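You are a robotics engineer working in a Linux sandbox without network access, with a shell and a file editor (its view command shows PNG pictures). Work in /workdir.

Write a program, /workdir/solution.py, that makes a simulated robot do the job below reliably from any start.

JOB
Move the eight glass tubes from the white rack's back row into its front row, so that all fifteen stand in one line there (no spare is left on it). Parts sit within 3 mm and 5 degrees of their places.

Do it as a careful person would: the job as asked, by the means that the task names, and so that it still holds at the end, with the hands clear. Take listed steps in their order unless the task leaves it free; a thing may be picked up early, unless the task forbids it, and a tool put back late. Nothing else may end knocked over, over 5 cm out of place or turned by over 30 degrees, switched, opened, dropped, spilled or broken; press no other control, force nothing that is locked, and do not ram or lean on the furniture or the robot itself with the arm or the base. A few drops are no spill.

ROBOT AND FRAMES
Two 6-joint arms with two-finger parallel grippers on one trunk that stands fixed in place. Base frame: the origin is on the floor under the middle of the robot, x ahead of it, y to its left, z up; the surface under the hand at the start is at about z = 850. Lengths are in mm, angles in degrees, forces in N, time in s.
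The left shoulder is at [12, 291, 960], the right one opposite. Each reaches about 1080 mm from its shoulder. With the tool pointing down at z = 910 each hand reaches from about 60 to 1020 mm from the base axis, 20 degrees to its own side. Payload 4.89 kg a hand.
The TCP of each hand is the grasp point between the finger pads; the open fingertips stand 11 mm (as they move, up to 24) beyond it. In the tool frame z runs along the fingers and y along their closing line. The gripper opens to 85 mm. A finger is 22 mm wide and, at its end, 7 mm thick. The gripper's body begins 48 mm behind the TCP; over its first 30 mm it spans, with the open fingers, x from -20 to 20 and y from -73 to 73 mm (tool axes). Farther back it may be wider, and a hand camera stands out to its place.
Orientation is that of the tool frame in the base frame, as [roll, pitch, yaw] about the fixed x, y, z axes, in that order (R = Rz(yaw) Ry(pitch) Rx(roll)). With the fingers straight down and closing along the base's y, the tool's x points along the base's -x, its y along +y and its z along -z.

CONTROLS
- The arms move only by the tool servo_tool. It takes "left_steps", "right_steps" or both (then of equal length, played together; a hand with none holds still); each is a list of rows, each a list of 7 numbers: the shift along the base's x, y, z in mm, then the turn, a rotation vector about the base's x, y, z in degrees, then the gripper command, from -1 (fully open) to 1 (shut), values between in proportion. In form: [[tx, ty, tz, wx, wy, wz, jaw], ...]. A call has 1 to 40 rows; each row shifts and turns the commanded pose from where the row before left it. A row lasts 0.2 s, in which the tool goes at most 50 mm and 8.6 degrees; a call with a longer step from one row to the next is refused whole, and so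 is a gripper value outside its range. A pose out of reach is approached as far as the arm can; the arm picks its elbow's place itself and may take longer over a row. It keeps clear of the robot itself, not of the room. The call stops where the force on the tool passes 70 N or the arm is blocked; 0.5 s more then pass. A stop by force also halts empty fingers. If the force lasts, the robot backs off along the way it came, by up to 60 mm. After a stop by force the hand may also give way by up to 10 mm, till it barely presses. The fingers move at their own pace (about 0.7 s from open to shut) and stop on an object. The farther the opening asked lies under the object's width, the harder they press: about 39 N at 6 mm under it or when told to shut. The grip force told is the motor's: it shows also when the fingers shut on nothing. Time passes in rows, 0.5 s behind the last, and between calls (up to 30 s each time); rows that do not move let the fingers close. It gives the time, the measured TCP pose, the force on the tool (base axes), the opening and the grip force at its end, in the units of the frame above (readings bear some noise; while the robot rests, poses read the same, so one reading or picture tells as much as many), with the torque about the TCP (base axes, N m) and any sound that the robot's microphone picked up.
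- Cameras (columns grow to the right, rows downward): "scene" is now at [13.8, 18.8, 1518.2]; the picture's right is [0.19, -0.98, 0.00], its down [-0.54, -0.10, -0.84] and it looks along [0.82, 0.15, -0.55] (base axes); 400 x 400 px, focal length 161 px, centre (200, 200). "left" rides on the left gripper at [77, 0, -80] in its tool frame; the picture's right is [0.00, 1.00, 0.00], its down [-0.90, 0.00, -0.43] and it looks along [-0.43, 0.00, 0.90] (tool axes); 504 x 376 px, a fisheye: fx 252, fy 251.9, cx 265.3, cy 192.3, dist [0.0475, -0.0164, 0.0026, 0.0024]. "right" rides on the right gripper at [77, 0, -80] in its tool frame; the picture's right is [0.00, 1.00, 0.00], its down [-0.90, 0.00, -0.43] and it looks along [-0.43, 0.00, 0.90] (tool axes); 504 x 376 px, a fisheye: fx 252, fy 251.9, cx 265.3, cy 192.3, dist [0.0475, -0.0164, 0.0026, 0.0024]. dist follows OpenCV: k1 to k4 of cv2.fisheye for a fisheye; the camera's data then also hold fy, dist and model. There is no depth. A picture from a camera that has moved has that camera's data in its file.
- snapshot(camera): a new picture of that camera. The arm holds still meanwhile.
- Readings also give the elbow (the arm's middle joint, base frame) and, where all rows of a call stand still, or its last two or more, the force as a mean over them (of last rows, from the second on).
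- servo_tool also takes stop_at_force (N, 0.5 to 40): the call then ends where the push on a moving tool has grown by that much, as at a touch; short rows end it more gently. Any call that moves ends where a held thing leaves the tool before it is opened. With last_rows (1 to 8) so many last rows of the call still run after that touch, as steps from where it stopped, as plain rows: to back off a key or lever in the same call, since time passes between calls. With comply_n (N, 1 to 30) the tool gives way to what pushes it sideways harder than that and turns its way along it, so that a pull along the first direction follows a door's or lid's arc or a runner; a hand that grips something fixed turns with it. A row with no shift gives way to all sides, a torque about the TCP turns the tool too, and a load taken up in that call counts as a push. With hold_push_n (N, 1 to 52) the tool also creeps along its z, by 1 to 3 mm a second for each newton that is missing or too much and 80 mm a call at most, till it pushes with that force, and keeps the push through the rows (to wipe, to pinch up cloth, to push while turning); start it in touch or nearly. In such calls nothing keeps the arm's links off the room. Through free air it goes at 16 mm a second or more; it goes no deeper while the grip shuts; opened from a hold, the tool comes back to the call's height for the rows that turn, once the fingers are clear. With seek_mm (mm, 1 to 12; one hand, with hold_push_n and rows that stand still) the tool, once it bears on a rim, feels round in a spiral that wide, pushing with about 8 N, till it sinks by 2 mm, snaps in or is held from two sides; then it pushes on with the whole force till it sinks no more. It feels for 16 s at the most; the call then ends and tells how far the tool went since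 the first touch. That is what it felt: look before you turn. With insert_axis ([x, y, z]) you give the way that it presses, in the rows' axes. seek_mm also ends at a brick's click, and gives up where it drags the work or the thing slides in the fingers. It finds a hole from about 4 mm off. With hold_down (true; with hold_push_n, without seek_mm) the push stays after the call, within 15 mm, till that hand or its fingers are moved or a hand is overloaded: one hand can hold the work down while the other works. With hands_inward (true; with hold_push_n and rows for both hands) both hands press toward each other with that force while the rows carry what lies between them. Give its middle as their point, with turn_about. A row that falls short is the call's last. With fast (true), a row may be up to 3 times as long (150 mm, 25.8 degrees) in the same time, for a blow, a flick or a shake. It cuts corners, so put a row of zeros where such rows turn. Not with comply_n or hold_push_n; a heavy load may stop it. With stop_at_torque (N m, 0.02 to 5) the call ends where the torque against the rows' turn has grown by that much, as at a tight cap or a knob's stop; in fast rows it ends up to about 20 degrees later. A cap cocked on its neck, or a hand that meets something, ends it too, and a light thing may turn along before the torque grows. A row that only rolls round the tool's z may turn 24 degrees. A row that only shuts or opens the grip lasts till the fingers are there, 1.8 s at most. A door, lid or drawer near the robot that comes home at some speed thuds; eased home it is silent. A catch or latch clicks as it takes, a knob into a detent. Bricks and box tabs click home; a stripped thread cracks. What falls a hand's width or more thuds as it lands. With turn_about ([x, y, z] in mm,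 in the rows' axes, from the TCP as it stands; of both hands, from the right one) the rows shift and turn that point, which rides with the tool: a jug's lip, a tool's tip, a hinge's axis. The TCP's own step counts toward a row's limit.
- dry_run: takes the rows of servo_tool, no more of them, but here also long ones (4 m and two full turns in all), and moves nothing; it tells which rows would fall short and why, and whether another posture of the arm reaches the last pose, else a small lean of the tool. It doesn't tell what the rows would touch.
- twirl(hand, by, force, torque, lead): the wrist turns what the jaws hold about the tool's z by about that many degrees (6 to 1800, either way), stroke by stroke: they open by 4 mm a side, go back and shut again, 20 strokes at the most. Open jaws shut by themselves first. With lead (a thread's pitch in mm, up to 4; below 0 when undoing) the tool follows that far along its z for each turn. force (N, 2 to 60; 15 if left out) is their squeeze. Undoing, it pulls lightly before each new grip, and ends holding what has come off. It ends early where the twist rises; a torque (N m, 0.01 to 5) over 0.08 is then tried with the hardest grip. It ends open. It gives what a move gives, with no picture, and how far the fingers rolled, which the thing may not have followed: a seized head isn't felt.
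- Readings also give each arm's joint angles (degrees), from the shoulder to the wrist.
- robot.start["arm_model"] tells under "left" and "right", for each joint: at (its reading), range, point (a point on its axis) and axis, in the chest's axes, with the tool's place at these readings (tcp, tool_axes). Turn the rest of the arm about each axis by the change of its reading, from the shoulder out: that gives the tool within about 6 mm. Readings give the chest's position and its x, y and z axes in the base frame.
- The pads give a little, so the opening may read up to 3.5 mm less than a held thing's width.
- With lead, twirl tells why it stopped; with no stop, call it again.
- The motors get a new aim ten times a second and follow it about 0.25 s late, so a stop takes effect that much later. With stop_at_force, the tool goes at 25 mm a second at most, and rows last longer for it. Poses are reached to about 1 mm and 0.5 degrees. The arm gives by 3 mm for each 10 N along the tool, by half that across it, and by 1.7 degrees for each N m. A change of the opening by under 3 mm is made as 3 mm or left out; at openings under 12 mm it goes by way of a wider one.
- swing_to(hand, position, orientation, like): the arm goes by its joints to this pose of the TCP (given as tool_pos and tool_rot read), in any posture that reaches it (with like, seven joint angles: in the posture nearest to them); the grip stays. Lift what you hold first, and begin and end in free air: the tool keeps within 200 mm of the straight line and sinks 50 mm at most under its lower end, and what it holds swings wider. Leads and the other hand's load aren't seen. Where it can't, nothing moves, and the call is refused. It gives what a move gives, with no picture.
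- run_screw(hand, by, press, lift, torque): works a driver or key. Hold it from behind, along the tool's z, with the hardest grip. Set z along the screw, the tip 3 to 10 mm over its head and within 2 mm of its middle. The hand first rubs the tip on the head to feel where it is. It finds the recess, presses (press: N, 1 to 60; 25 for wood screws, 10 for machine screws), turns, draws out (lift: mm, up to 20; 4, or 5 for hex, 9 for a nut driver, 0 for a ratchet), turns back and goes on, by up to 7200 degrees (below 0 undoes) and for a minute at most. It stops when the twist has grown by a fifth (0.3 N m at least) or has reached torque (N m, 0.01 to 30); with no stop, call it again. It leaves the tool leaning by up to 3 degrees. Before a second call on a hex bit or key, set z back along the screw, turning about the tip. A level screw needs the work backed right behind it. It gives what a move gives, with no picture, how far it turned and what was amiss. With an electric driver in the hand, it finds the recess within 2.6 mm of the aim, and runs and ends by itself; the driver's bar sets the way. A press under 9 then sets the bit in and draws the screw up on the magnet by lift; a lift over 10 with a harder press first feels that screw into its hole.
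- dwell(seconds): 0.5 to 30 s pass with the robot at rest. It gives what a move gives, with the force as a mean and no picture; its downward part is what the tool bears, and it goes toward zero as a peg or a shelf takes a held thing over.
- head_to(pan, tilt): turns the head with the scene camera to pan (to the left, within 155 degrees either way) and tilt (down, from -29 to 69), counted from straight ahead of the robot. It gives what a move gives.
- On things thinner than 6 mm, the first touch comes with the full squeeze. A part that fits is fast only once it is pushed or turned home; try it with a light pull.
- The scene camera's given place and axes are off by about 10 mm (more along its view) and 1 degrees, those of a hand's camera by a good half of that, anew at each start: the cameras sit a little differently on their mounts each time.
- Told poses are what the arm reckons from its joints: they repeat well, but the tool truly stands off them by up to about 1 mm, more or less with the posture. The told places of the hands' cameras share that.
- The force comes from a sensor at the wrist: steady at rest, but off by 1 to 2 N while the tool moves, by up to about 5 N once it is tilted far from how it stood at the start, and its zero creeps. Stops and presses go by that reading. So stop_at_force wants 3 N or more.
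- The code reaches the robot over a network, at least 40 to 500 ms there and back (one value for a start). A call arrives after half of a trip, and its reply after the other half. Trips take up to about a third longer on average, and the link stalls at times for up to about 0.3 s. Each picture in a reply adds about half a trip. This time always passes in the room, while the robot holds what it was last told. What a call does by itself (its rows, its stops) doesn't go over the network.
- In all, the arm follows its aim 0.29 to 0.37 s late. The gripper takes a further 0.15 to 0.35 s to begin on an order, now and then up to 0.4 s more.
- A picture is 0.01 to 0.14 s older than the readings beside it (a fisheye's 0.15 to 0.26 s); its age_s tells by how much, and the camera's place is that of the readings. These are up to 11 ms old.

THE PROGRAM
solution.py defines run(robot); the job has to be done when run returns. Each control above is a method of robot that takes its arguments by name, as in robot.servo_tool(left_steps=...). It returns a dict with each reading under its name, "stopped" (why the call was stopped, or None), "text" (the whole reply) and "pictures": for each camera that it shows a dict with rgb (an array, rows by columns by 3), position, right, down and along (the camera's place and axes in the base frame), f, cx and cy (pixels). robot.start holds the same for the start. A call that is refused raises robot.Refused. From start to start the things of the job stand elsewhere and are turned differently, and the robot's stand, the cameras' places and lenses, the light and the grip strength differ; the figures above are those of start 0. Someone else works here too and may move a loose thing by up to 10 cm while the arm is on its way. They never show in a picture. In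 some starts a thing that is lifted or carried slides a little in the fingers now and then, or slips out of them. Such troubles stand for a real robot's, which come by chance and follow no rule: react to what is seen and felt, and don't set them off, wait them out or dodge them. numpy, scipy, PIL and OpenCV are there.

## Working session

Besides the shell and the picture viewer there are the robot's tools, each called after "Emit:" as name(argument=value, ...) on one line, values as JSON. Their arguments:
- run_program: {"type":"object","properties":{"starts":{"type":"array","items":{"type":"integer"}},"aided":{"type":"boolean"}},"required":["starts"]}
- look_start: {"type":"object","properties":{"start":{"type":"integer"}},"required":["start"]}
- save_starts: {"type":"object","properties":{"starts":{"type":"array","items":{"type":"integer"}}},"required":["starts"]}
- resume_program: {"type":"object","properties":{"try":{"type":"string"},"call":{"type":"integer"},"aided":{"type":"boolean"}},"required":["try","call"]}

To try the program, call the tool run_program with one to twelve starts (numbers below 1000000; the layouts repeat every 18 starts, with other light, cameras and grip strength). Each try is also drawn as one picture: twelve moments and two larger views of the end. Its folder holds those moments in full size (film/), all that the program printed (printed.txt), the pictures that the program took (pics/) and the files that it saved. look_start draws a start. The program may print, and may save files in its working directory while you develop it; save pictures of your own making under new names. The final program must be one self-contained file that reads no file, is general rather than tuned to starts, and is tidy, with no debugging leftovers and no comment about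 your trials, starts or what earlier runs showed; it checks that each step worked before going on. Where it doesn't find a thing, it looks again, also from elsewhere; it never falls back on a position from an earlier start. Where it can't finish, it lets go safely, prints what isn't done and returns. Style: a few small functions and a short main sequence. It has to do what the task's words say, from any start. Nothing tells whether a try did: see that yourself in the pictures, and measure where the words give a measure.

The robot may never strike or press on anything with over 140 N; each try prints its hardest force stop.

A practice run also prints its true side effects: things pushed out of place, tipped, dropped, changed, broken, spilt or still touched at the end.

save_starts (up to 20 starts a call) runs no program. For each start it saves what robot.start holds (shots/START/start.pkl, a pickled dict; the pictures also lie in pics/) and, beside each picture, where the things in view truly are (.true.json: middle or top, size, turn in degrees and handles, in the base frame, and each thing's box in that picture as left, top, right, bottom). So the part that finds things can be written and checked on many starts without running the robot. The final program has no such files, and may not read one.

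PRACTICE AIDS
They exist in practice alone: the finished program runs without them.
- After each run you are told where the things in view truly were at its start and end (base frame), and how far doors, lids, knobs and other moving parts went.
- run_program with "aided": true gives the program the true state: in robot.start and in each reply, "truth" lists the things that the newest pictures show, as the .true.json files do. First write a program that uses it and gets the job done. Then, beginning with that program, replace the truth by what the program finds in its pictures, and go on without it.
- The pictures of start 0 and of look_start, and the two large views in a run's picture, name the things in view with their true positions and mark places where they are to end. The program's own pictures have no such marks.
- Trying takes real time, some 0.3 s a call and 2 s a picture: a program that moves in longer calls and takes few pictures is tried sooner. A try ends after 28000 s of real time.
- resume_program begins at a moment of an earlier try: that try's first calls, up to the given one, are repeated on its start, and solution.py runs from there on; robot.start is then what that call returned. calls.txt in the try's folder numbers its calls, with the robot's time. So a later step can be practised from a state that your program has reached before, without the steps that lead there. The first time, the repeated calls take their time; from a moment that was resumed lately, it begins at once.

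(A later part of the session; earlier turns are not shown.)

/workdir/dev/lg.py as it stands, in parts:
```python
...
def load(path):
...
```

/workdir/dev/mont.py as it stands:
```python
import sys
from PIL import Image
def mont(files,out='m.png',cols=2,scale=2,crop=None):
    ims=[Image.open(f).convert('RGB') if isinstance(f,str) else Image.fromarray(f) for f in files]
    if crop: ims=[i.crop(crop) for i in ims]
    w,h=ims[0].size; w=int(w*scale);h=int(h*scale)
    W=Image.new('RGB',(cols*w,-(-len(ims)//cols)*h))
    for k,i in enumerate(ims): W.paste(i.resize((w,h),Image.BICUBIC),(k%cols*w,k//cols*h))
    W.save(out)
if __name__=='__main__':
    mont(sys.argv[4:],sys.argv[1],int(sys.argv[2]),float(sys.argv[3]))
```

View /workdir/m.png

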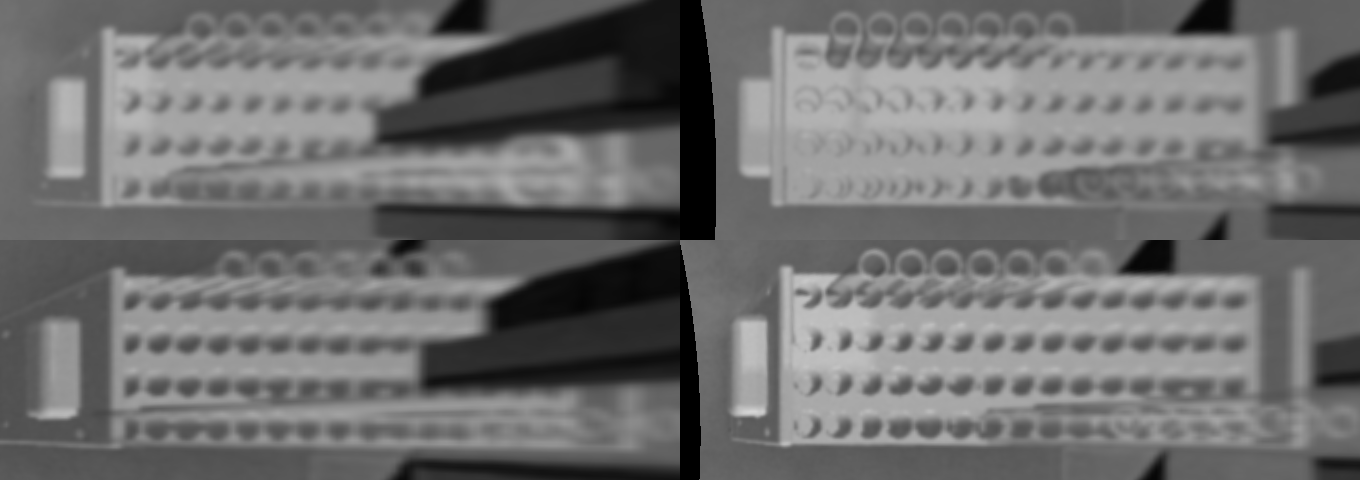

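```bash
cd /workdir && wc dev/main.py && sed -n 1,330p dev/main.py
```

```text
  466  2843 21971 dev/main.py
"""Move the glass tubes from the back row of the white rack into the free holes of its front row."""
import cv2
import numpy as np
from scipy.ndimage import map_coordinates
from scipy.optimize import least_squares
from scipy.spatial.transform import Rotation

# The rack's shape. Its pose is [x, y, z, yaw] of the middle of its top plate; columns count from the robot's left.
TABLE_Z, PLATE_Z = 850.0, 953.0
ROWS, COLS, FRONT, BACK = 4, 15, 0, 3
ROW_PITCH, COL_PITCH, HOLE_R, TUBE_OUT = 21.66, 15.2, 6.75, 34.5
WIDE_GRID = np.array([[[(r - 1.5) * ROW_PITCH, (7 - c) * COL_PITCH, 0] for c in range(-6, COLS + 6)]
                      for r in range(-1, ROWS + 1)])
GRID = WIDE_GRID[1:-1, 6:-6]
HOLES = GRID.reshape(-1, 3)
SPOKES = np.array([[np.cos(a), np.sin(a), 0] for a in np.arange(24) * np.pi / 12])
UP = np.array([0.0, 0.0, 1.0])

OPEN, NARROW, SHUT = -1.0, 0.4, 1.0
TIP = 24.0  # shut fingertips beyond the TCP
HOVER = 55.0  # empty fingertips over the plate
LIFT, CARRY = 80.0, 110.0  # lifts at which a tube's foot clears the plate, and the other tubes
RACK_SEEN, TUBE_SEEN = 0.3, 0.3  # least clarity of the holes, least score of a tube's rim
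ROUNDS = 12
PARK = {"left": (550, 100, 1170), "right": (450, -300, 1150)}
LOOKOUTS = [(740, 130, 1140), (720, 10, 1140), (740, 250, 1160), (620, 130, 1160), (800, 160, 1140)]
# x and y of the point looked at (rack frame), its distance, the hand's yaw and lean
CLOSE_LOOKS = [(0, 30, 210, -90, 20), (0, 30, 180, -85, 35), (0, 30, 200, -115, 25), (25, 50, 170, -90, 10),
               (25, 50, 190, 90, -35), (25, -20, 190, 90, -35)]
NUDGES = [(0, 0, 0)] + [0.6 * np.sqrt(k) * np.array([np.sin(2.4 * k), np.cos(2.4 * k), 0]) for k in range(2, 25)]


class Trouble(Exception):
    """A step did not work."""


def turn(axis, degrees):
    return Rotation.from_euler(axis, degrees, degrees=True)


def down(yaw=0, lean=0):
    """Fingers down, leaning away from the hand camera's side."""
    return turn("z", yaw) * turn("y", 180 - lean)


def to_base(rack, points):
    return np.asarray(points, float) @ turn("z", rack[3]).as_matrix().T + rack[:3]


def stretch(position, rotation):
    """How far the left arm's two long links, 817 mm in all, must span to put the tool at this pose."""
    along = rotation.apply(UP)
    wrist = position - 242 * along - [60, 420, 960]
    radius = np.sqrt(wrist[0] ** 2 + wrist[1] ** 2 - 134 ** 2)
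    bearing = np.arctan2(wrist[1], wrist[0]) + np.arctan2(134, radius)
    tilt = np.arctan2(along[0] * np.cos(bearing) + along[1] * np.sin(bearing), -along[2])
    return np.hypot(radius - 100 * np.cos(tilt), wrist[2] - 100 * np.sin(tilt))


class Camera:
    """A hand camera: its lens, its told mount and the error of that mount (shift, turn)."""

    def __init__(self, picture, position, rotation):
        self.lens, self.error = picture, np.zeros(6)
        self.place = rotation.inv().apply(picture["position"] - position)
        self.axes = rotation.inv() * Rotation.from_matrix(np.array([picture[k] for k in ("right", "down", "along")]).T)

    def project(self, points):
        lens, axes = self.lens, self.axes * Rotation.from_rotvec(self.error[3:], degrees=True)
        p = (points - self.place - self.error[:3]) @ axes.as_matrix()
        radius = np.hypot(p[..., 0], p[..., 1]) + 1e-9
        angle = np.arctan2(radius, p[..., 2])
        angle = angle * np.polyval([*lens["dist"][::-1], 1], np.minimum(angle, 1.4) ** 2)
        return p[..., :2] * (angle / radius)[..., None] * [lens["f"], lens["fy"]] + [lens["cx"], lens["cy"]]


class View:
    """A grey picture and the tool pose that it was taken from."""

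    def __init__(self, camera, grey, position, rotation):
        self.camera, self.grey, self.position, self.axes = camera, grey, position, rotation.as_matrix()

    def project(self, points):
        return self.camera.project((points - self.position) @ self.axes)

    def sample(self, points):
        pixel = self.project(points)
        return map_coordinates(self.grey, [pixel[..., 1], pixel[..., 0]], order=1, cval=np.nan)


class Arm:
    """One arm with its gripper and hand camera, moved to absolute poses."""

    def __init__(self, robot, side):
        self.robot, self.side, self.jaw = robot, side, OPEN
        self.read(robot.start)
        self.aim = self.position, self.rotation
        self.camera = Camera(robot.start["pictures"][side], self.position, self.rotation)

    def read(self, reply):
        self.position = np.array(reply[self.side + "_tool_pos"], float)
        self.rotation = turn("xyz", reply[self.side + "_tool_rot"])
        self.width = reply[self.side + "_gripper_width"]

    def move(self, position=None, rotation=None, jaw=None, step=40, rest=0, **options):
        """Go straight to a pose, and tell whether the hand got there."""
        self.jaw = self.jaw if jaw is None else jaw
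        position = self.aim[0] if position is None else np.array(position, float)
        rotation = self.aim[1] if rotation is None else rotation
        shift, swing = position - self.aim[0], (rotation * self.aim[1].inv()).as_rotvec(degrees=True)
        count = max(1, int(np.ceil(max(np.linalg.norm(shift) / step, np.linalg.norm(swing) / 8))))
        rows = [[*(shift / count).tolist(), *(swing / count).tolist(), self.jaw]] * count + [[0] * 6 + [self.jaw]] * rest
        for first in range(0, len(rows), 40):
            reply = self.robot.servo_tool(**{self.side + "_steps": rows[first:first + 40]}, **options)
            if reply["stopped"]:
                break
        self.read(reply)
        arrived = not reply["stopped"] and np.linalg.norm(self.position - position) < 3
        self.aim = self.position, self.rotation
        if arrived:  # halfway between order and reading, so that neither drift nor backlash adds up
            self.aim = (position + self.position) / 2, Rotation.concatenate([rotation, self.rotation]).mean()
        return arrived

    def go(self, position=None, rotation=None, jaw=None, step=40, rest=0):
        """Move through free air. Wide turns are made near the body, where the arm has room for them."""
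        if rotation is not None and (rotation * self.aim[1].inv()).magnitude() > np.radians(70):
            self.park()
            self.move(rotation=rotation)
        if not self.move(position, rotation, jaw, step, rest):
            raise Trouble(f"the {self.side} hand did not get where it was sent")

    def park(self):
        self.move(PARK[self.side], down())

    def lower(self, position):
        """Go gently to a position, stopping at a touch; tell how far above it the hand ended."""
        self.move(position, step=4, rest=2, stop_at_force=4)
        return self.position[2] - position[2]

    def rise(self):
        self.move([*self.aim[0][:2], max(self.aim[0][2], PLATE_Z + 150)], step=15)

    def holds_tube(self):
        return self.jaw == SHUT and 9 < self.width < 14

    def look(self, position, rotation, jaw=None, step=40):
        """Take a picture from a pose, or from as near to it as the arm reaches."""
        position = np.array(position, float)
        while stretch(position, rotation) > 809:
            position += [-4, 3, 0]
        self.go(position, rotation, jaw, step, rest=2)
        rgb = self.robot.snapshot(camera=self.side)["pictures"][self.side]["rgb"]
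        grey = cv2.GaussianBlur(rgb.astype(np.float32).mean(2), (0, 0), 0.6)
        return View(self.camera, grey, self.position, self.rotation)

    def look_at(self, target, distance, rotation):
        return self.look(target - rotation.apply(self.camera.place + self.camera.axes.apply([0, 0, distance])), rotation)


# Reading the pictures

def band(image):
    return cv2.GaussianBlur(image, (0, 0), 1.0) - cv2.GaussianBlur(image, (0, 0), 4.0)


def plate_points(margin):
    x, y = np.meshgrid(np.arange(-margin - 48, margin + 49), np.arange(-margin - 122, margin + 123), indexing="ij")
    return np.stack([x, y, 0 * x], -1)


def plate_template():
    points = plate_points(0)
    gap = np.linalg.norm(points[:, :, None] - HOLES, axis=-1).min(-1)
    return band(np.float32(np.clip(gap - HOLE_R + 0.5, 0, 1) * (abs(points[..., 0]) <= 41)))


def search_rack(view, guess, margin, yaws, heights):
    """(score, pose) at which the plate's pattern of holes fits the picture best, within margin of a guess."""
    template, plane, found = plate_template(), plate_points(margin), []
    for frame in (guess + [0, 0, height, yaw] for height in heights for yaw in yaws):
        detail = np.clip(band(np.log(np.nan_to_num(view.sample(to_base(frame, plane))) + 10)), -0.08, 0.08)
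        score = cv2.matchTemplate(detail, template, cv2.TM_CCORR) / (template ** 2).sum()
        i, j = np.unravel_index(score.argmax(), score.shape)
        found.append((score[i, j], np.r_[to_base(frame, [i - margin, j - margin, 0]), frame[3]]))
    return max(found, key=lambda match: match[0])


def hole_contrast(view, rack, holes):
    """For each hole, from -1 to 1: how clearly it is darker than the plate round it; nan where it is hidden."""
    inner, outer = (view.sample(to_base(rack, holes[:, :, None] + r * SPOKES)) for r in (HOLE_R - 1.3, HOLE_R + 0.9))
    seen = np.minimum(inner, outer).min(-1) > 0.4 * np.percentile(np.nan_to_num(outer), 90)
    return np.where(seen, np.clip((outer - inner) / (outer + inner + 1) / 0.06, -1, 1).mean(-1), np.nan)


def clarity(view, rack):
    """The mean contrast of the two middle rows of holes: near 0 where the rack is not at this pose."""
    contrast = hole_contrast(view, rack, GRID)[1:3]
    return np.nansum(contrast) / max(np.isfinite(contrast).sum(), 4)


def best_count(views, rack, doubt=1, ends=1):
    """The rack's pose, shifted by whole rows or columns if the pattern of holes begins and ends better so."""
    contrast = np.array([hole_contrast(view, rack, WIDE_GRID) for view in views])

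    def fit(shift):
        strip = contrast[:, 1 + shift[0]:, 5 + shift[1]:][:, :ROWS, :COLS + 2]
        steps = strip[..., [1, -2]] - strip[..., [0, -1]]
        return np.nansum(strip[..., 1:-1] - 0.15) + ends * np.nansum(steps) - doubt * any(shift)

    row, col = max(((row, col) for row in (-1, 0, 1) for col in range(-5, 6)), key=fit)
    return np.r_[to_base(rack, [row * ROW_PITCH, -col * COL_PITCH, 0]), rack[3]]


def find_edges(view, frame, points, outward, along, width, darkest):
    """Dark-to-bright steps near points of an outline: (points, outward, pixels, pixel normals, weights)."""
    step = 0.25
    offsets = np.arange(-width, width + step / 2, step)
    level = np.nan_to_num(view.sample(to_base(frame, points[:, None] + outward[:, None] * offsets[:, None])))
    slope = (level[:, 2:] - level[:, :-2]) / (2 * step * level.max(1, keepdims=True) + 1e-6)
    best = slope[:, 1:-1].argmax(1) + 1
    before, peak, after = (slope[np.arange(len(best)), best + d] for d in (-1, 0, 1))
    good = (peak > np.maximum(before, after)) & (peak > 0.03) & (level.min(1) > darkest * np.percentile(level, 90))
    offset = offsets[best + 1] + step / 2 * (before - after) / np.minimum(before - 2 * peak + after, -1e-9)
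    edge = points + outward * offset[:, None]
    pixel = view.project(to_base(frame, edge))
    tangent = view.project(to_base(frame, edge + 0.1 * along)) - pixel
    normal = tangent[:, ::-1] * [1, -1] / np.linalg.norm(tangent, axis=1, keepdims=True)
    return [part[good] for part in (points, outward, pixel, normal, np.minimum(peak / 0.12, 1))]


def hole_edges(view, rack, width):
    outward = np.tile(SPOKES, (len(HOLES), 1))
    points = np.repeat(HOLES, len(SPOKES), 0) + HOLE_R * outward
    return view, find_edges(view, rack, points, outward, np.cross(outward, UP), width, 0.38)


def finger_edges(views):
    """The inner edges of the open fingers, in the tool frame: they stay dark in every picture."""
    view = View(views[0].camera, np.max([v.grey for v in views], 0), np.zeros(3), Rotation.identity())
    lines = [([-11, side * 42.55, z], [0, -side, 0], UP) for side in (-1, 1) for z in np.linspace(-18, 6, 12)]
    lines += [([x, side * 42.55, 11], [0, -side, 0], [1, 0, 0]) for side in (-1, 1) for x in np.linspace(-7, 7, 8)]
    return view, find_edges(view, np.zeros(4), *np.array(lines, float).transpose(1, 0, 2), 3, 0)


def edge_errors(view, edges, frame, grow=0):
    points, outward, pixel, normal, weight = edges
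    error = weight * ((view.project(to_base(frame, points + grow * outward)) - pixel) * normal).sum(1)
    return error / (1 + (error / 0.4) ** 2) ** 0.25


def fit_rack(sights, rack, mount=False, fingers=None):
    """Fit the rack's pose to (view, edges) pairs; with mount, its height and the camera's mount as well."""
    camera = sights[0][0].camera
    state = np.r_[rack, 0, camera.error]  # pose, growth of the holes' radius, error of the mount
    prior = np.r_[rack[:2], PLATE_Z, rack[3], np.zeros(7)]
    spread = np.r_[100, 100, 1, 100, 0.1, 6, 6, 6, 0.6, 0.6, 0.6]
    free = list(range(11)) if mount else [0, 1, 3, 4]

    def misfit(values):
        state[free] = values
        camera.error = state[5:].copy()
        parts = [0.3 * edge_errors(*sight, state[:4], state[4]) for sight in sights]
        parts += [edge_errors(*fingers, np.zeros(4))] if fingers else []
        return np.concatenate(parts + [((state - prior) / spread)[free]])

    misfit(least_squares(misfit, state[free], x_scale="jac", ftol=1e-5).x)
    return state[:4].copy()


def refine(views, rack, mount=False, fingers=None):
    for width in (2.25, 1.5):
        rack = fit_rack([hole_edges(view, rack, width) for view in views], rack, mount, fingers)
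    return rack


def track(view, rack):
    """The rack's exact pose in a new picture, provided that it is still about where it was."""
    rack = refine([view], rack)
    if clarity(view, rack) < RACK_SEEN or not np.allclose(best_count([view], rack, doubt=3, ends=0), rack):
        raise Trouble("the rack is not where it was")
    return rack


def rim_scores(view, rack):
    """For each hole, from -1 to 1: how clearly the rim of a fully seated tube shows above it."""
    steps = np.arange(-2, 2.1, 0.5)
    centres = (GRID[:, :, None] + [[x, y, TUBE_OUT] for x in steps for y in steps])[..., None, :]
    inner, rim, outer = (np.log(view.sample(to_base(rack, centres + r * SPOKES)) + 10) for r in (3.9, 5.6, 7.3))
    return np.clip(np.nan_to_num(np.minimum(rim - inner, rim - outer)) / 0.05, -1, 1).mean(-1).max(-1)


# Finding the rack and the tubes

def find_rack(arm, height):
    """Look for the rack from one place after another, and confirm it from nearer by."""
    arm.rise()
    for x, y, z in LOOKOUTS:
        view = arm.look((x, y, z), down(-90, 20))
        score, rack = search_rack(view, np.r_[x, y - 130, height, 0], 220, range(-30, 31, 3), (-8, 0, 8))
        if score > 0.075:
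            view = arm.look_at(to_base(rack, [0, 30, 0]), 280, down(rack[3] - 90, 15))
            score, rack = search_rack(view, np.r_[rack[:2], height, rack[3]], 60, (-2, 0, 2), range(-16, 17, 4))
            if score > 0.1:
                return np.r_[rack[:2], height, rack[3]]
    raise Trouble("the rack was not found")


def calibrate(arm, rack):
    """Look at the rack from several sides, and fit its pose and the camera's mount to all the pictures."""
    views = []
    for x, y, distance, yaw, lean in CLOSE_LOOKS:
        view = arm.look_at(to_base(rack, [x, y, 0]), distance, down(rack[3] + yaw, lean))
        if views:
            match = search_rack(view, rack, 7, (0,), (-3, 0, 3))[1]
        else:
            match = rack = search_rack(view, rack, 60, (-2, 0, 2), range(-20, 21, 4))[1]
        rack = fit_rack([hole_edges(v, rack, 1.5) for v in views] + [hole_edges(view, match, 2.25)], rack, True)
        views.append(view)
        rack = best_count(views, fit_rack([hole_edges(v, rack, 1.5) for v in views], rack, True))
        if clarity(view, rack) < RACK_SEEN / 3 or np.mean([clarity(v, rack) for v in views]) < RACK_SEEN:
            raise Trouble("the pictures of the rack do not agree")
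    return views, refine(views, rack, True, finger_edges(views))


def survey(arm):
    """The rack's pose, and for each hole whether a tube stands in it."""
    arm.camera.error = np.zeros(6)
    arm.go(jaw=OPEN)
    views, rack = calibrate(arm, find_rack(arm, PLATE_Z))
    scores = np.max([rim_scores(view, rack) for view in views[3:]], 0)
```

```bash
cd /workdir && sed -n 331,800p dev/main.py; cat dev/inject.py; cat dev/debug.py
```

```text
    for y, yaw in ((30, -35), (-50, -60), (70, -120)):
        view = arm.look_at(to_base(rack, [0, y, 0]), 200, down(rack[3] + yaw, 20))
        scores = np.maximum(scores, rim_scores(view, rack))
        if (scores > TUBE_SEEN).sum() >= COLS:
            break
    return rack, scores >= max(TUBE_SEEN, np.sort(scores, axis=None)[-COLS])


# Moving the tubes

class Grip:
    """A way of holding a tube: the fingers close across the row and lean so far that the arm reaches."""

    def __init__(self, rack, source, target):
        for lean in range(10, 51, 5):
            self.lean = lean
            self.beside = np.array([0, 11 * np.cos(np.radians(lean)) - 9, 0])
            self.height = 20 if 0 in (source[1], target[1]) else 7 + 11 * np.sin(np.radians(lean))
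            if max(stretch(*pose) for pose in self.way(rack, source, target)) < 808:
                break

    def pose(self, rack, point, lift):
        """The tool's pose when it holds a tube so far above its seat at a point of the plate."""
        rotation = down(rack[3] - 90, self.lean)
        return to_base(rack, point + self.beside + UP * (self.height + lift)) - TIP * rotation.apply(UP), rotation

    def hover(self, rack, point):
        return self.pose(rack, point, HOVER - self.height)

    def way(self, rack, source, target):
        """The poses that take a tube out of its hole, up over the empty middle rows and over another hole."""
        stops = (GRID[source], LIFT), (GRID[source] * [0, 1, 0], CARRY), (GRID[target], CARRY)
        return [self.pose(rack, *stop) for stop in stops]


def check_held(arm):
    if not arm.holds_tube():
        raise Trouble("there is no tube between the fingers")


def pick(arm, rack, grip, hole):
    """Grip the tube in a hole, and return the rack's pose as last seen."""
    rack = track(arm.look(*grip.hover(rack, GRID[hole]), NARROW), rack)
    arm.go(*grip.hover(rack, GRID[hole]))
    if arm.lower(grip.pose(rack, GRID[hole], 0)[0]) > 3:
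        raise Trouble("the fingers met something on their way to the tube")
    arm.go(jaw=SHUT)
    check_held(arm)
    return rack


def put(arm, rack, grip, hole):
    """Slide the held tube into a hole and let go; where its foot catches, back off and try beside."""
    gap = CARRY
    for nudge in NUDGES:
        arm.go(*grip.pose(rack, GRID[hole] + nudge, min(gap + 3, CARRY)), step=3, rest=1)
        check_held(arm)
        gap = arm.lower(grip.pose(rack, GRID[hole] + nudge, 0.5)[0])
        if gap < 12:
            arm.go(jaw=NARROW, rest=1)
            arm.go(*grip.hover(rack, GRID[hole]), step=15)
            return
    raise Trouble("the tube does not go in")


def find_again(arm, rack, grip):
    """With a tube in hand: find the rack anew, and count its columns from two places over it."""
    rack = find_rack(arm, rack[2])
    views = [arm.look(*grip.pose(rack, GRID[FRONT, col], CARRY + 20)) for col in (0, COLS // 2)]
    return best_count(views, refine(views, rack))


def place(arm, rack, grip, source, target):
    """Take the gripped tube to the target hole, else back or to the hole nearest the arm; return the rack's pose."""
    for attempt, hole in enumerate((target, target, target, source, (FRONT, 0))):
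        try:
            if attempt == 0:
                for pose in grip.way(rack, source, target)[:-1]:
                    arm.go(*pose, step=15)
            else:
                rack = find_again(arm, rack, grip)
            rack = track(arm.look(*grip.pose(rack, GRID[hole], CARRY), step=25), rack)
            put(arm, rack, grip, hole)
            return rack
        except Trouble as trouble:
            check_held(arm)
            print(f"Aiming again, since {trouble}.")
    raise Trouble("the tube goes into no hole")


def check_standing(arm, rack, grip, hole):
    """From over the back row, see that a tube stands fully seated in a front hole; return the rack's pose."""
    view = arm.look(*grip.hover(rack, GRID[BACK, hole[1]]))
    rack = track(view, rack)
    if rim_scores(view, rack)[hole] < TUBE_SEEN:
        raise Trouble("the tube is not seen in its hole")
    return rack


def fill_front_row(arm, rack, tubes):
    """Fill from the right and take from the left, so that the fingers always have a free side."""
    while tubes[FRONT + 1:].any():
        target = FRONT, np.flatnonzero(~tubes[FRONT])[-1]
        source = next((row, col) for row in (FRONT, BACK, 2, 1) for col in np.flatnonzero(tubes[row])
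                      if row != FRONT or col < target[1])
        grip = Grip(rack, source, target)
        rack = pick(arm, rack, grip, source)
        rack = place(arm, rack, grip, source, target)
        rack = check_standing(arm, rack, grip, target)
        tubes[source], tubes[target] = False, True


def let_go(arm):
    """Open the fingers and lift them clear; a tube still held is first lowered until something bears it."""
    if arm.holds_tube():
        arm.lower([*arm.position[:2], TABLE_Z + 60])
    arm.move(jaw=NARROW if arm.jaw == SHUT else None, rest=2)
    arm.rise()


def run(robot):
    Arm(robot, "right").park()
    arm, tubes = Arm(robot, "left"), np.zeros((ROWS, COLS), bool)
    for _ in range(ROUNDS):
        try:
            rack, tubes = survey(arm)
            if tubes[FRONT].all():
                print("Done: all fifteen tubes stand in the front row.")
                break
            fill_front_row(arm, rack, tubes)
        except Trouble as trouble:
            print(f"Looking again, since {trouble}.")
            let_go(arm)
    else:
        print(f"Not finished: {tubes[FRONT].sum()} of the fifteen tubes were last seen in the front row.")
    arm.park()

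# ---- fault injection: wrong beliefs about the rack's pose, a tube gripped too high, a target that takes no tube
_N = dict(pick=0, place=0, put=0)
_AIM = {1: (-30, 22, 0, 4), 2: (-8, 7, 0, 0), 3: (-21.66, 0, 0, 0), 4: (-60, 70, 0, 15), 6: (3, -4, 0, 0), 7: (-5, -50, 0, -10), 8: (-30, 0, 0, 0), 9: (-30, 0, 0, 0)}
_PICK = {2: (40, 50, 0, 0), 8: (4, 3, 0, 2)}
_pick0, _place0, _put0, _way0 = pick, place, put, Grip.way
def pick(arm, rack, grip, hole):
    _N['pick'] += 1
    if _N['pick'] in _PICK: rack = rack + _PICK[_N['pick']]; print('inject pick', _PICK[_N['pick']])
    if _N['pick'] == 4:
        grip.height += 8; r = _pick0(arm, rack, grip, hole); grip.height -= 8; print('inject slide'); return r
    return _pick0(arm, rack, grip, hole)
def place(arm, rack, grip, source, target):
    _N['place'] += 1
    grip.way = lambda k, s, t: _way0(grip, rack, s, t)
    d = _AIM.get(_N['place'], (0, 0, 0, 0)); r = _place0(arm, rack + d, grip, source, target)
    if any(d): print('inject aim', d, 'found off by', r - rack)
    return r
def put(arm, rack, grip, hole):
    if _N['place'] == 5 and hole[0] == FRONT and _N['put'] < 1:
        _N['put'] += 1; print('inject miss'); rack = rack + [10.8, 7.6, 0, 0]
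    return _put0(arm, rack, grip, hole)

# ---- development hooks
import pickle as _pickle
np.set_printoptions(precision=2, suppress=True, linewidth=220)
_LOG = []; _LAST = {}; _CALLS = [0]
def _tubes(reply): return [t for t in reply.get('truth') or [] if 'glass' in t['name']]
def _held():
    r = _LAST.get('left')
    if not r or not _tubes(r): return ''
    p = np.array(r['left_tool_pos']); R = turn('xyz', r['left_tool_rot']); tip = p + 24 * R.apply(UP)
    t = min(_tubes(r), key=lambda t: np.linalg.norm((np.array(t['centre']) - tip + [0, 0, 30]) * [1, 1, .3]))
    return ' | tube-tip %s tilt %s' % (np.array(t['centre']) - tip, t.get('tilt'))
def _say(*a):
    with open('notes.txt', 'a') as f: print(*a, file=f)
def note(tag, **kw):
    _LOG.append(dict(kind='note', tag=tag, n0=_CALLS[0], **kw))
    _say('[%d]' % _CALLS[0], tag, *['%s=%s' % (k, round(float(v), 2) if isinstance(v, (float, np.floating)) else v) for k, v in kw.items()], _held() if tag in ('lower', 'pick', 'aim_at') else '')
def _wrap(name, what):
    f = globals()[name]
    def g(*a, **k):
        r = f(*a, **k); note(name, **what(r, *a, **k)); return r
    globals()[name] = g
_wrap('search_rack', lambda r, *a: dict(score=r[0], rack=r[1], margin=a[2]))
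_wrap('clarity', lambda r, v, k: dict(c=r, closed=v.position[2] < 1120))
_wrap('track', lambda r, v, k: dict(moved=None if r is None else r - k))
_wrap('rim_scores', lambda r, v, k: dict(front=r[0].round(1), back=r[3].round(1), mid=r[1:3].max()))
_wrap('survey', lambda r, a: dict(rack=r[0], n=r[1].sum(), error=a.camera.error))
_wrap('pick', lambda r, a, k, g, h: dict(hole=tuple(map(int, h)), lean=g.lean, width=a.width))
_wrap('place', lambda r, a, k, g, s, h: dict(hole=tuple(map(int, h))))
_wrap('put', lambda r, a, k, g, h: dict())
_lower = Arm.lower
def _l(s, p):
    r = _lower(s, p); note('lower', gap=r, off=(s.position - p)[:2], width=s.width, held=s.jaw == SHUT); return r
Arm.lower = _l
def _t(s, what): Exception.__init__(s, what); note('trouble', what=what)
Trouble.__init__ = _t
def _summary():
    N = [e for e in _LOG if e['kind'] == 'note']; tries = []; n = 0
    for e in N:
        n += e['tag'] == 'lower' and e['held']
        if e['tag'] == 'put': tries.append(int(n)); n = 0
    print('pushes', tries, 'leans', [e['lean'] for e in N if e['tag'] == 'pick'], 'troubles', sum(e['tag'] == 'trouble' for e in N))
class _Spy:
    def __init__(s, robot): s._r = robot; s.start = robot.start; s.Refused = robot.Refused
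    def __getattr__(s, name):
        f = getattr(s._r, name)
        def call(**kw):
            r = f(**kw); _CALLS[0] += 1
            if 'left_tool_pos' in r: _LAST['left'] = r
            if r.get('heard'): _say('   HEARD', r['heard']); print('HEARD', _CALLS[0], r['heard'])
            if r.get('stopped') and 'stop_at_force' not in kw: _say('   STOPPED', r['stopped']); print('STOPPED', _CALLS[0], r['stopped'])
            if any('reach' in k for k in r): _say('   OUT OF REACH'); print('REACH', _CALLS[0])
            e = {k: v for k, v in r.items() if k not in ('text',)}
            if name == 'snapshot': e['state'] = {k: v for k, v in _LAST.get('left', s.start).items() if k not in ('pictures', 'truth', 'text')}
            _LOG.append(dict(kind=name, args=kw, n=_CALLS[0], reply=e))
            return r
        return call
_run = run
def run(robot):
    try: _run(_Spy(robot))
    finally: _summary(); _pickle.dump(_LOG, open('log.pkl', 'wb'))
```

```bash
cd /workdir && sed -i 's/for col in (0, COLS \/\/ 2)\]/for col in (6, 9)]/' dev/main.py && grep -n "for col in (6, 9)" dev/main.py && cat dev/main.py dev/debug.py dev/inject.py > solution.py && ls
```

```text
399:    views = [arm.look(*grip.pose(rack, GRID[FRONT, col], CARRY + 20)) for col in (6, 9)]
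dev
layouts.py
m.png
m2.png
pics
q0.npy
runs
shots
solution.py
start0
```

Emit:
run_program(starts=[200,201,38], aided=true)

```text
start 200: the program ran to its end; ended at 559 s after 360 calls; force stops 0; side effects: none; picture: runs/017_start200/film.png
truly, at the start (base frame, mm): glass test tube middle [847.0, 6.0, 937.0], turned -90.0 degrees; glass test tube middle [847.0, -9.0, 937.0], turned -90.0 degrees; glass test tube middle [847.0, -24.0, 937.0], turned -90.0 degrees; glass test tube middle [847.0, -39.0, 937.0], turned -90.0 degrees; glass test tube middle [782.0, -115.0, 937.0], turned -90.0 degrees; glass test tube middle [782.0, -131.0, 937.0], turned -90.0 degrees; glass test tube middle [782.0, -146.0, 937.0], turned -90.0 degrees; glass test tube middle [782.0, -161.0, 937.0], turned -90.0 degrees; glass test tube middle [782.0, -176.0, 937.0], turned -90.0 degrees; glass test tube middle [782.0, -192.0, 937.0], turned -90.0 degrees; glass test tube middle [782.0, -206.0, 937.0], turned -90.0 degrees; glass test tube middle [846.0, 368.0, 905.0], turned -64.0 degrees; tube stopper middle [812.0, 381.0, 957.0], turned -64.0 degrees; tube stopper middle [801.0, 405.0, 957.0], turned -64.0 degrees; tube stopper middle [789.0, 428.0, 957.0], turned -64.0 degrees; blank tube middle [846.0, 311.0, 905.0], turned -64.0 degrees
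truly, at the end (base frame, mm): glass test tube middle [782.0, -101.0, 937.0], turned -89.0 degrees; glass test tube middle [782.0, -86.0, 937.0], turned -90.0 degrees; glass test tube middle [782.0, -71.0, 937.0], turned -89.0 degrees; glass test tube middle [782.0, -55.0, 937.0], turned -89.0 degrees; glass test tube middle [780.0, -39.0, 937.0], turned -90.0 degrees; glass test tube middle [781.0, -24.0, 937.0], turned -90.0 degrees; glass test tube middle [780.0, -9.0, 937.0], turned -90.0 degrees; glass test tube middle [781.0, 6.0, 937.0], turned -90.0 degrees; glass test tube middle [782.0, -115.0, 937.0], turned -90.0 degrees; glass test tube middle [782.0, -130.0, 937.0], turned -90.0 degrees; glass test tube middle [782.0, -146.0, 937.0], turned -90.0 degrees; glass test tube middle [782.0, -161.0, 937.0], turned -90.0 degrees; glass test tube middle [782.0, -176.0, 937.0], turned -90.0 degrees; glass test tube middle [782.0, -191.0, 937.0], turned -90.0 degrees; glass test tube middle [782.0, -207.0, 937.0], turned -90.0 degrees; glass test tube middle [823.0, 415.0, 905.0], turned -64.0 degrees
Aiming again, since the rack is not where it was.
inject aim (-30, 22, 0, 4) found off by [ 0.21 -1.07  0.    0.08]
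inject pick (40, 50, 0, 0)
Looking again, since the rack is not where it was.
REACH 59
REACH 61
Aiming again, since the rack is not where it was.
inject aim (-8, 7, 0, 0) found off by [ 0.59 -0.01  0.    0.06]
inject slide
Aiming again, since the rack is not where it was.
inject aim (-21.66, 0, 0, 0) found off by [0.79 0.35 0.   0.05]
Aiming again, since the rack is not where it was.
inject aim (-60, 70, 0, 15) found off by [0.46 0.38 0.   0.16]
inject miss
Aiming again, since the tube does not go in.
Aiming again, since the rack is not where it was.
inject aim (3, -4, 0, 0) found off by [ 0.29 -0.26  0.    0.14]
inject pick (4, 3, 0, 2)
Aiming again, since the rack is not where it was.
inject aim (-5, -50, 0, -10) found off by [-0.84 -0.26  0.   -0.63]
Aiming again, since the rack is not where it was.
inject aim (-30, 0, 0, 0) found off by [0.5  0.51 0.   0.11]
Done: all fifteen tubes stand in the front row.
pushes [2, 2, 1, 2, 31, 1, 3, 2] leans [25, 25, 25, 30, 30, 35, 35, 40] troubles 9

start 201: the program ran to its end; ended at 558 s after 378 calls; force stops 0; side effects: none; picture: runs/017_start201/film.png
truly, at the start (base frame, mm): glass test tube middle [747.0, 106.0, 937.0], turned -90.0 degrees; glass test tube middle [747.0, 91.0, 937.0], turned -90.0 degrees; glass test tube middle [747.0, 76.0, 937.0], turned -90.0 degrees; glass test tube middle [747.0, 61.0, 937.0], turned -90.0 degrees; glass test tube middle [747.0, 46.0, 937.0], turned -90.0 degrees; glass test tube middle [747.0, 30.0, 937.0], turned -90.0 degrees; glass test tube middle [682.0, -15.0, 937.0], turned -90.0 degrees; glass test tube middle [682.0, -31.0, 937.0], turned -90.0 degrees; glass test tube middle [682.0, -46.0, 937.0], turned -90.0 degrees; glass test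 tube middle [682.0, -61.0, 937.0], turned -90.0 degrees; glass test tube middle [682.0, -76.0, 937.0], turned -90.0 degrees; glass test tube middle [682.0, -92.0, 937.0], turned -90.0 degrees; glass test tube middle [682.0, -106.0, 937.0], turned -90.0 degrees; glass test tube middle [783.0, 528.0, 905.0], turned -92.0 degrees; glass test tube middle [781.0, 476.0, 905.0], turned -92.0 degrees; white test tube rack middle [714.0, 9.0, 908.0], turned -90.0 degrees
truly, at the end (base frame, mm): glass test tube middle [682.0, 0.0, 937.0], turned -90.0 degrees; glass test tube middle [680.0, 15.0, 937.0], turned -89.0 degrees; glass test tube middle [680.0, 31.0, 937.0], turned -90.0 degrees; glass test tube middle [681.0, 45.0, 937.0], turned -89.0 degrees; glass test tube middle [680.0, 61.0, 937.0], turned -89.0 degrees; glass test tube middle [680.0, 76.0, 937.0], turned -89.0 degrees; glass test tube middle [680.0, 92.0, 937.0], turned -90.0 degrees; glass test tube middle [680.0, 107.0, 937.0], turned -90.0 degrees; glass test tube middle [682.0, -15.0, 937.0], turned -90.0 degrees; glass test tube middle [682.0, -30.0, 937.0], turned -90.0 degrees; glass test tube middle [682.0, -45.0, 937.0], turned -90.0 degrees; glass test tube middle [682.0, -60.0, 937.0], turned -90.0 degrees; glass test tube middle [682.0, -76.0, 937.0], turned -90.0 degrees; glass test tube middle [682.0, -91.0, 937.0], turned -90.0 degrees; glass test tube middle [683.0, -106.0, 937.0], turned -90.0 degrees; glass test tube middle [783.0, 528.0, 905.0], turned -92.0 degrees
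Aiming again, since the rack is not where it was.
inject aim (-30, 22, 0, 4) found off by [-0.05  0.03  0.    0.01]
inject pick (40, 50, 0, 0)
Looking again, since the rack is not where it was.
Aiming again, since the rack is not where it was.
inject aim (-8, 7, 0, 0) found off by [-0.42 -0.21  0.    0.04]
inject slide
Aiming again, since the rack is not where it was.
inject aim (-21.66, 0, 0, 0) found off by [-0.13 -0.49  0.    0.03]
Aiming again, since the rack is not where it was.
inject aim (-60, 70, 0, 15) found off by [0.28 0.25 0.   0.2 ]
inject miss
Aiming again, since the tube does not go in.
Aiming again, since the rack is not where it was.
inject aim (3, -4, 0, 0) found off by [-0.33  0.28  0.    0.14]
inject pick (4, 3, 0, 2)
Looking again, since the rack is not where it was.
Aiming again, since the rack is not where it was.
inject aim (-5, -50, 0, -10) found off by [0.06 0.28 0.   0.14]
Aiming again, since the rack is not where it was.
inject aim (-30, 0, 0, 0) found off by [-0.11  0.27  0.    0.13]
Done: all fifteen tubes stand in the front row.
pushes [1, 1, 2, 1, 25, 1, 1, 4] leans [10, 10, 10, 10, 10, 10, 10, 10] troubles 10

start 38: the program ran to its end; ended at 577 s after 340 calls; force stops 0; side effects: none; picture: runs/017_start38/film.png
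truly, at the start (base frame, mm): glass test tube middle [847.0, 6.0, 937.0], turned -90.0 degrees; glass test tube middle [847.0, -9.0, 937.0], turned -90.0 degrees; glass test tube middle [847.0, -24.0, 937.0], turned -90.0 degrees; glass test tube middle [847.0, -39.0, 937.0], turned -90.0 degrees; glass test tube middle [847.0, -54.0, 937.0], turned -90.0 degrees; glass test tube middle [847.0, -70.0, 937.0], turned -90.0 degrees; glass test tube middle [847.0, -85.0, 937.0], turned -90.0 degrees; glass test tube middle [847.0, -100.0, 937.0], turned -90.0 degrees; glass test tube middle [782.0, -115.0, 937.0], turned -90.0 degrees; glass test tube middle [782.0, -131.0, 937.0], turned -90.0 degrees; glass test tube middle [782.0, -146.0, 937.0], turned -90.0 degrees; glass test tube middle [782.0, -161.0, 937.0], turned -90.0 degrees; glass test tube middle [782.0, -176.0, 937.0], turned -90.0 degrees; glass test tube middle [782.0, -192.0, 937.0], turned -90.0 degrees; glass test tube middle [782.0, -206.0, 937.0], turned -90.0 degrees; glass test tube middle [823.0, 415.0, 905.0], turned -64.0 degrees
truly, at the end (base frame, mm): glass test tube middle [782.0, -101.0, 937.0], turned -90.0 degrees; glass test tube middle [782.0, -85.0, 937.0], turned -90.0 degrees; glass test tube middle [781.0, -70.0, 937.0], turned -89.0 degrees; glass test tube middle [780.0, -54.0, 937.0], turned -90.0 degrees; glass test tube middle [782.0, -39.0, 937.0], turned -90.0 degrees; glass test tube middle [780.0, -24.0, 937.0], turned -90.0 degrees; glass test tube middle [782.0, -9.0, 937.0], turned -90.0 degrees; glass test tube middle [781.0, 7.0, 937.0], turned -90.0 degrees; glass test tube middle [782.0, -115.0, 937.0], turned -90.0 degrees; glass test tube middle [782.0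, -130.0, 937.0], turned -90.0 degrees; glass test tube middle [782.0, -145.0, 937.0], turned -90.0 degrees; glass test tube middle [782.0, -161.0, 937.0], turned -90.0 degrees; glass test tube middle [782.0, -176.0, 937.0], turned -90.0 degrees; glass test tube middle [782.0, -191.0, 937.0], turned -90.0 degrees; glass test tube middle [783.0, -206.0, 937.0], turned -90.0 degrees; glass test tube middle [823.0, 415.0, 905.0], turned -64.0 degrees
Aiming again, since the rack is not where it was.
inject aim (-30, 22, 0, 4) found off by [-0.53 -0.49  0.    0.06]
inject pick (40, 50, 0, 0)
Looking again, since the rack is not where it was.
REACH 57
REACH 59
Aiming again, since the rack is not where it was.
inject aim (-8, 7, 0, 0) found off by [-0.66 -0.3   0.    0.08]
inject slide
Aiming again, since the rack is not where it was.
inject aim (-21.66, 0, 0, 0) found off by [-0.34 -0.23  0.   -0.05]
Aiming again, since the rack is not where it was.
inject aim (-60, 70, 0, 15) found off by [ 0.27  1.05  0.   -0.01]
inject miss
Aiming again, since the tube does not go in.
Aiming again, since the rack is not where it was.
inject aim (3, -4, 0, 0) found off by [ 0.06  0.46  0.   -0.06]
inject pick (4, 3, 0, 2)
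Aiming again, since the rack is not where it was.
inject aim (-5, -50, 0, -10) found off by [-0.93  0.45  0.   -0.59]
Aiming again, since the rack is not where it was.
inject aim (-30, 0, 0, 0) found off by [0.24 0.99 0.   0.07]
Done: all fifteen tubes stand in the front row.
pushes [1, 1, 1, 1, 25, 1, 3, 1] leans [25, 25, 25, 30, 30, 35, 35, 40] troubles 9
```

```bash
cd /workdir && cat > dev/seat.py <<'EOF'
import pickle,sys,numpy as np
np.set_printoptions(precision=2,suppress=True,linewidth=200)
for d in sys.argv[1:]:
    L=pickle.load(open(d+'/log.pkl','rb'))
    T=[e['reply']['truth'] for e in L if e['kind']=='snapshot' and e['reply'].get('truth')]
    last=T[-1]
    print(d)
    for t in last:
        if 'glass' in t['name'] or 'white' in t['name']:
            print('  ',t['name'],t['centre'],{k:v for k,v in t.items() if k not in('name','centre','box')})
EOF
python3 dev/seat.py runs/017_start201 | cut -c1-300; ls runs/017_start201
```

```text
runs/017_start201
   glass test tube [682.0, 0.0, 937.0] {'size': [12.0, 12.0, 100.0], 'yaw': -90.0, 'tilt': 1, 'foot_top_z': [887.0, 988.0]}
   glass test tube [680.0, 15.0, 937.0] {'size': [12.0, 12.0, 100.0], 'yaw': -89.0, 'tilt': 2, 'foot_top_z': [887.0, 988.0]}
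   glass test tube [680.0, 31.0, 937.0] {'size': [12.0, 12.0, 100.0], 'yaw': -90.0, 'tilt': 1, 'foot_top_z': [887.0, 988.0]}
   glass test tube [681.0, 45.0, 937.0] {'size': [12.0, 12.0, 100.0], 'yaw': -89.0, 'tilt': 1, 'foot_top_z': [887.0, 988.0]}
   glass test tube [680.0, 61.0, 937.0] {'size': [12.0, 12.0, 100.0], 'yaw': -89.0, 'tilt': 1, 'foot_top_z': [887.0, 988.0]}
   glass test tube [680.0, 76.0, 937.0] {'size': [12.0, 12.0, 100.0], 'yaw': -89.0, 'tilt': 1, 'foot_top_z': [887.0, 988.0]}
   glass test tube [680.0, 92.0, 937.0] {'size': [12.0, 12.0, 100.0], 'yaw': -90.0, 'tilt': 1, 'foot_top_z': [887.0, 988.0]}
   glass test tube [680.0, 107.0, 937.0] {'size': [12.0, 12.0, 100.0], 'yaw': -90.0, 'tilt': 1, 'foot_top_z': [887.0, 988.0]}
   glass test tube [682.0, -15.0, 937.0] {'size': [12.0, 12.0, 100.0], 'yaw': -90.0, 'tilt': 1, 'foot_top_z': [887.0, 988.0]}
   glass test tube [682.0, -30.0, 937.0] {'size': [12.0, 12.0, 100.0], 'yaw': -90.0, 'tilt': 1, 'foot_top_z': [887.0, 988.0]}
   glass test tube [682.0, -45.0, 937.0] {'size': [12.0, 12.0, 100.0], 'yaw': -90.0, 'tilt': 1, 'foot_top_z': [887.0, 988.0]}
   glass test tube [682.0, -60.0, 937.0] {'size': [12.0, 12.0, 100.0], 'yaw': -90.0, 'tilt': 1, 'foot_top_z': [887.0, 988.0]}
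   glass test tube [682.0, -76.0, 937.0] {'size': [12.0, 12.0, 100.0], 'yaw': -90.0, 'tilt': 1, 'foot_top_z': [887.0, 988.0]}
   glass test tube [682.0, -91.0, 937.0] {'size': [12.0, 12.0, 100.0], 'yaw': -90.0, 'tilt': 1, 'foot_top_z': [887.0, 988.0]}
   glass test tube [683.0, -106.0, 937.0] {'size': [12.0, 12.0, 100.0], 'yaw': -90.0, 'tilt': 1, 'foot_top_z': [887.0, 988.0]}
   glass test tube [783.0, 528.0, 905.0] {'size': [12.0, 12.0, 100.0], 'yaw': -92.0, 'tilt': 1, 'foot_top_z': [855.0, 955.0]}
calls.txt
film
film.png
log.pkl
notes.txt
pics
printed.txt
solution.py
```

```bash
cd /workdir && ls runs/017_start201/pics | tail -12; ls dev; cat dev/lg.py; ls shots | head -30; python3 - <<'EOF'
import json,glob
for f in sorted(glob.glob('shots/3/pics/*.true.json'))[:3]:
    print(f); 
    d=json.load(open(f))
    for t in (d if isinstance(d,list) else d.get('things',d)):
        if 'rack' in str(t) or 'place' in str(t): print(t)
EOF
```

```text
407_left.json
407_left.png
409_left.json
409_left.png
411_left.json
411_left.png
416_left.json
416_left.png
418_left.json
418_left.png
422_left.json
422_left.png
D.pkl
ba0.py
base.py
cal.pkl
cam.py
data_run.py
debug.py
inject.py
lg.py
main.py
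main_v1.py
main_v2.py
mont.py
seat.py
slides.py
t1.py
t10.py
t11.pkl
t11.py
t12.py
t12b.py
t13.py
t14.pkl
t14.py
t15.py
t16.py
t17.py
t18.py
t19.py
t2.py
t20.py
t3.py
t4.py
t5.py
t6.py
t7.py
t8.py
t9.py
vision.py
import sys,pickle,importlib.util; sys.path.insert(0,'dev')
import numpy as np
np.set_printoptions(precision=2,suppress=True,linewidth=220)
from mont import mont
import main as S
from main import *
def load(path):
    log=pickle.load(open(path+'/log.pkl','rb')); cams={}; out=[]
    for e in log:
        if e['kind']=='snapshot':
            side=e['args']['camera']; st=e['reply']['state']; pic=e['reply']['pictures'][side]
            if side=='scene': continue
            p,R=np.array(st[side+'_tool_pos'],float),turn('xyz',st[side+'_tool_rot'])
            cams.setdefault(side,Camera(pic,p,R))
            v=View(cams[side],cv2.GaussianBlur(pic['rgb'].astype(np.float32).mean(2),(0,0),0.6),p,R); v.rgb=pic['rgb']; v.n=e['n']; v.side=side; v.truth=e['reply'].get('truth'); v.state=st
            out.append(v)
    notes=[e for e in log if e['kind']=='note']
    return out,notes,cams,log
0
1
10
11
12
13
14
15
16
17
2
3
4
5
6
7
8
9
shots/3/pics/000_left.true.json
shots/3/pics/000_right.true.json
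shots/3/pics/000_scene.true.json
```

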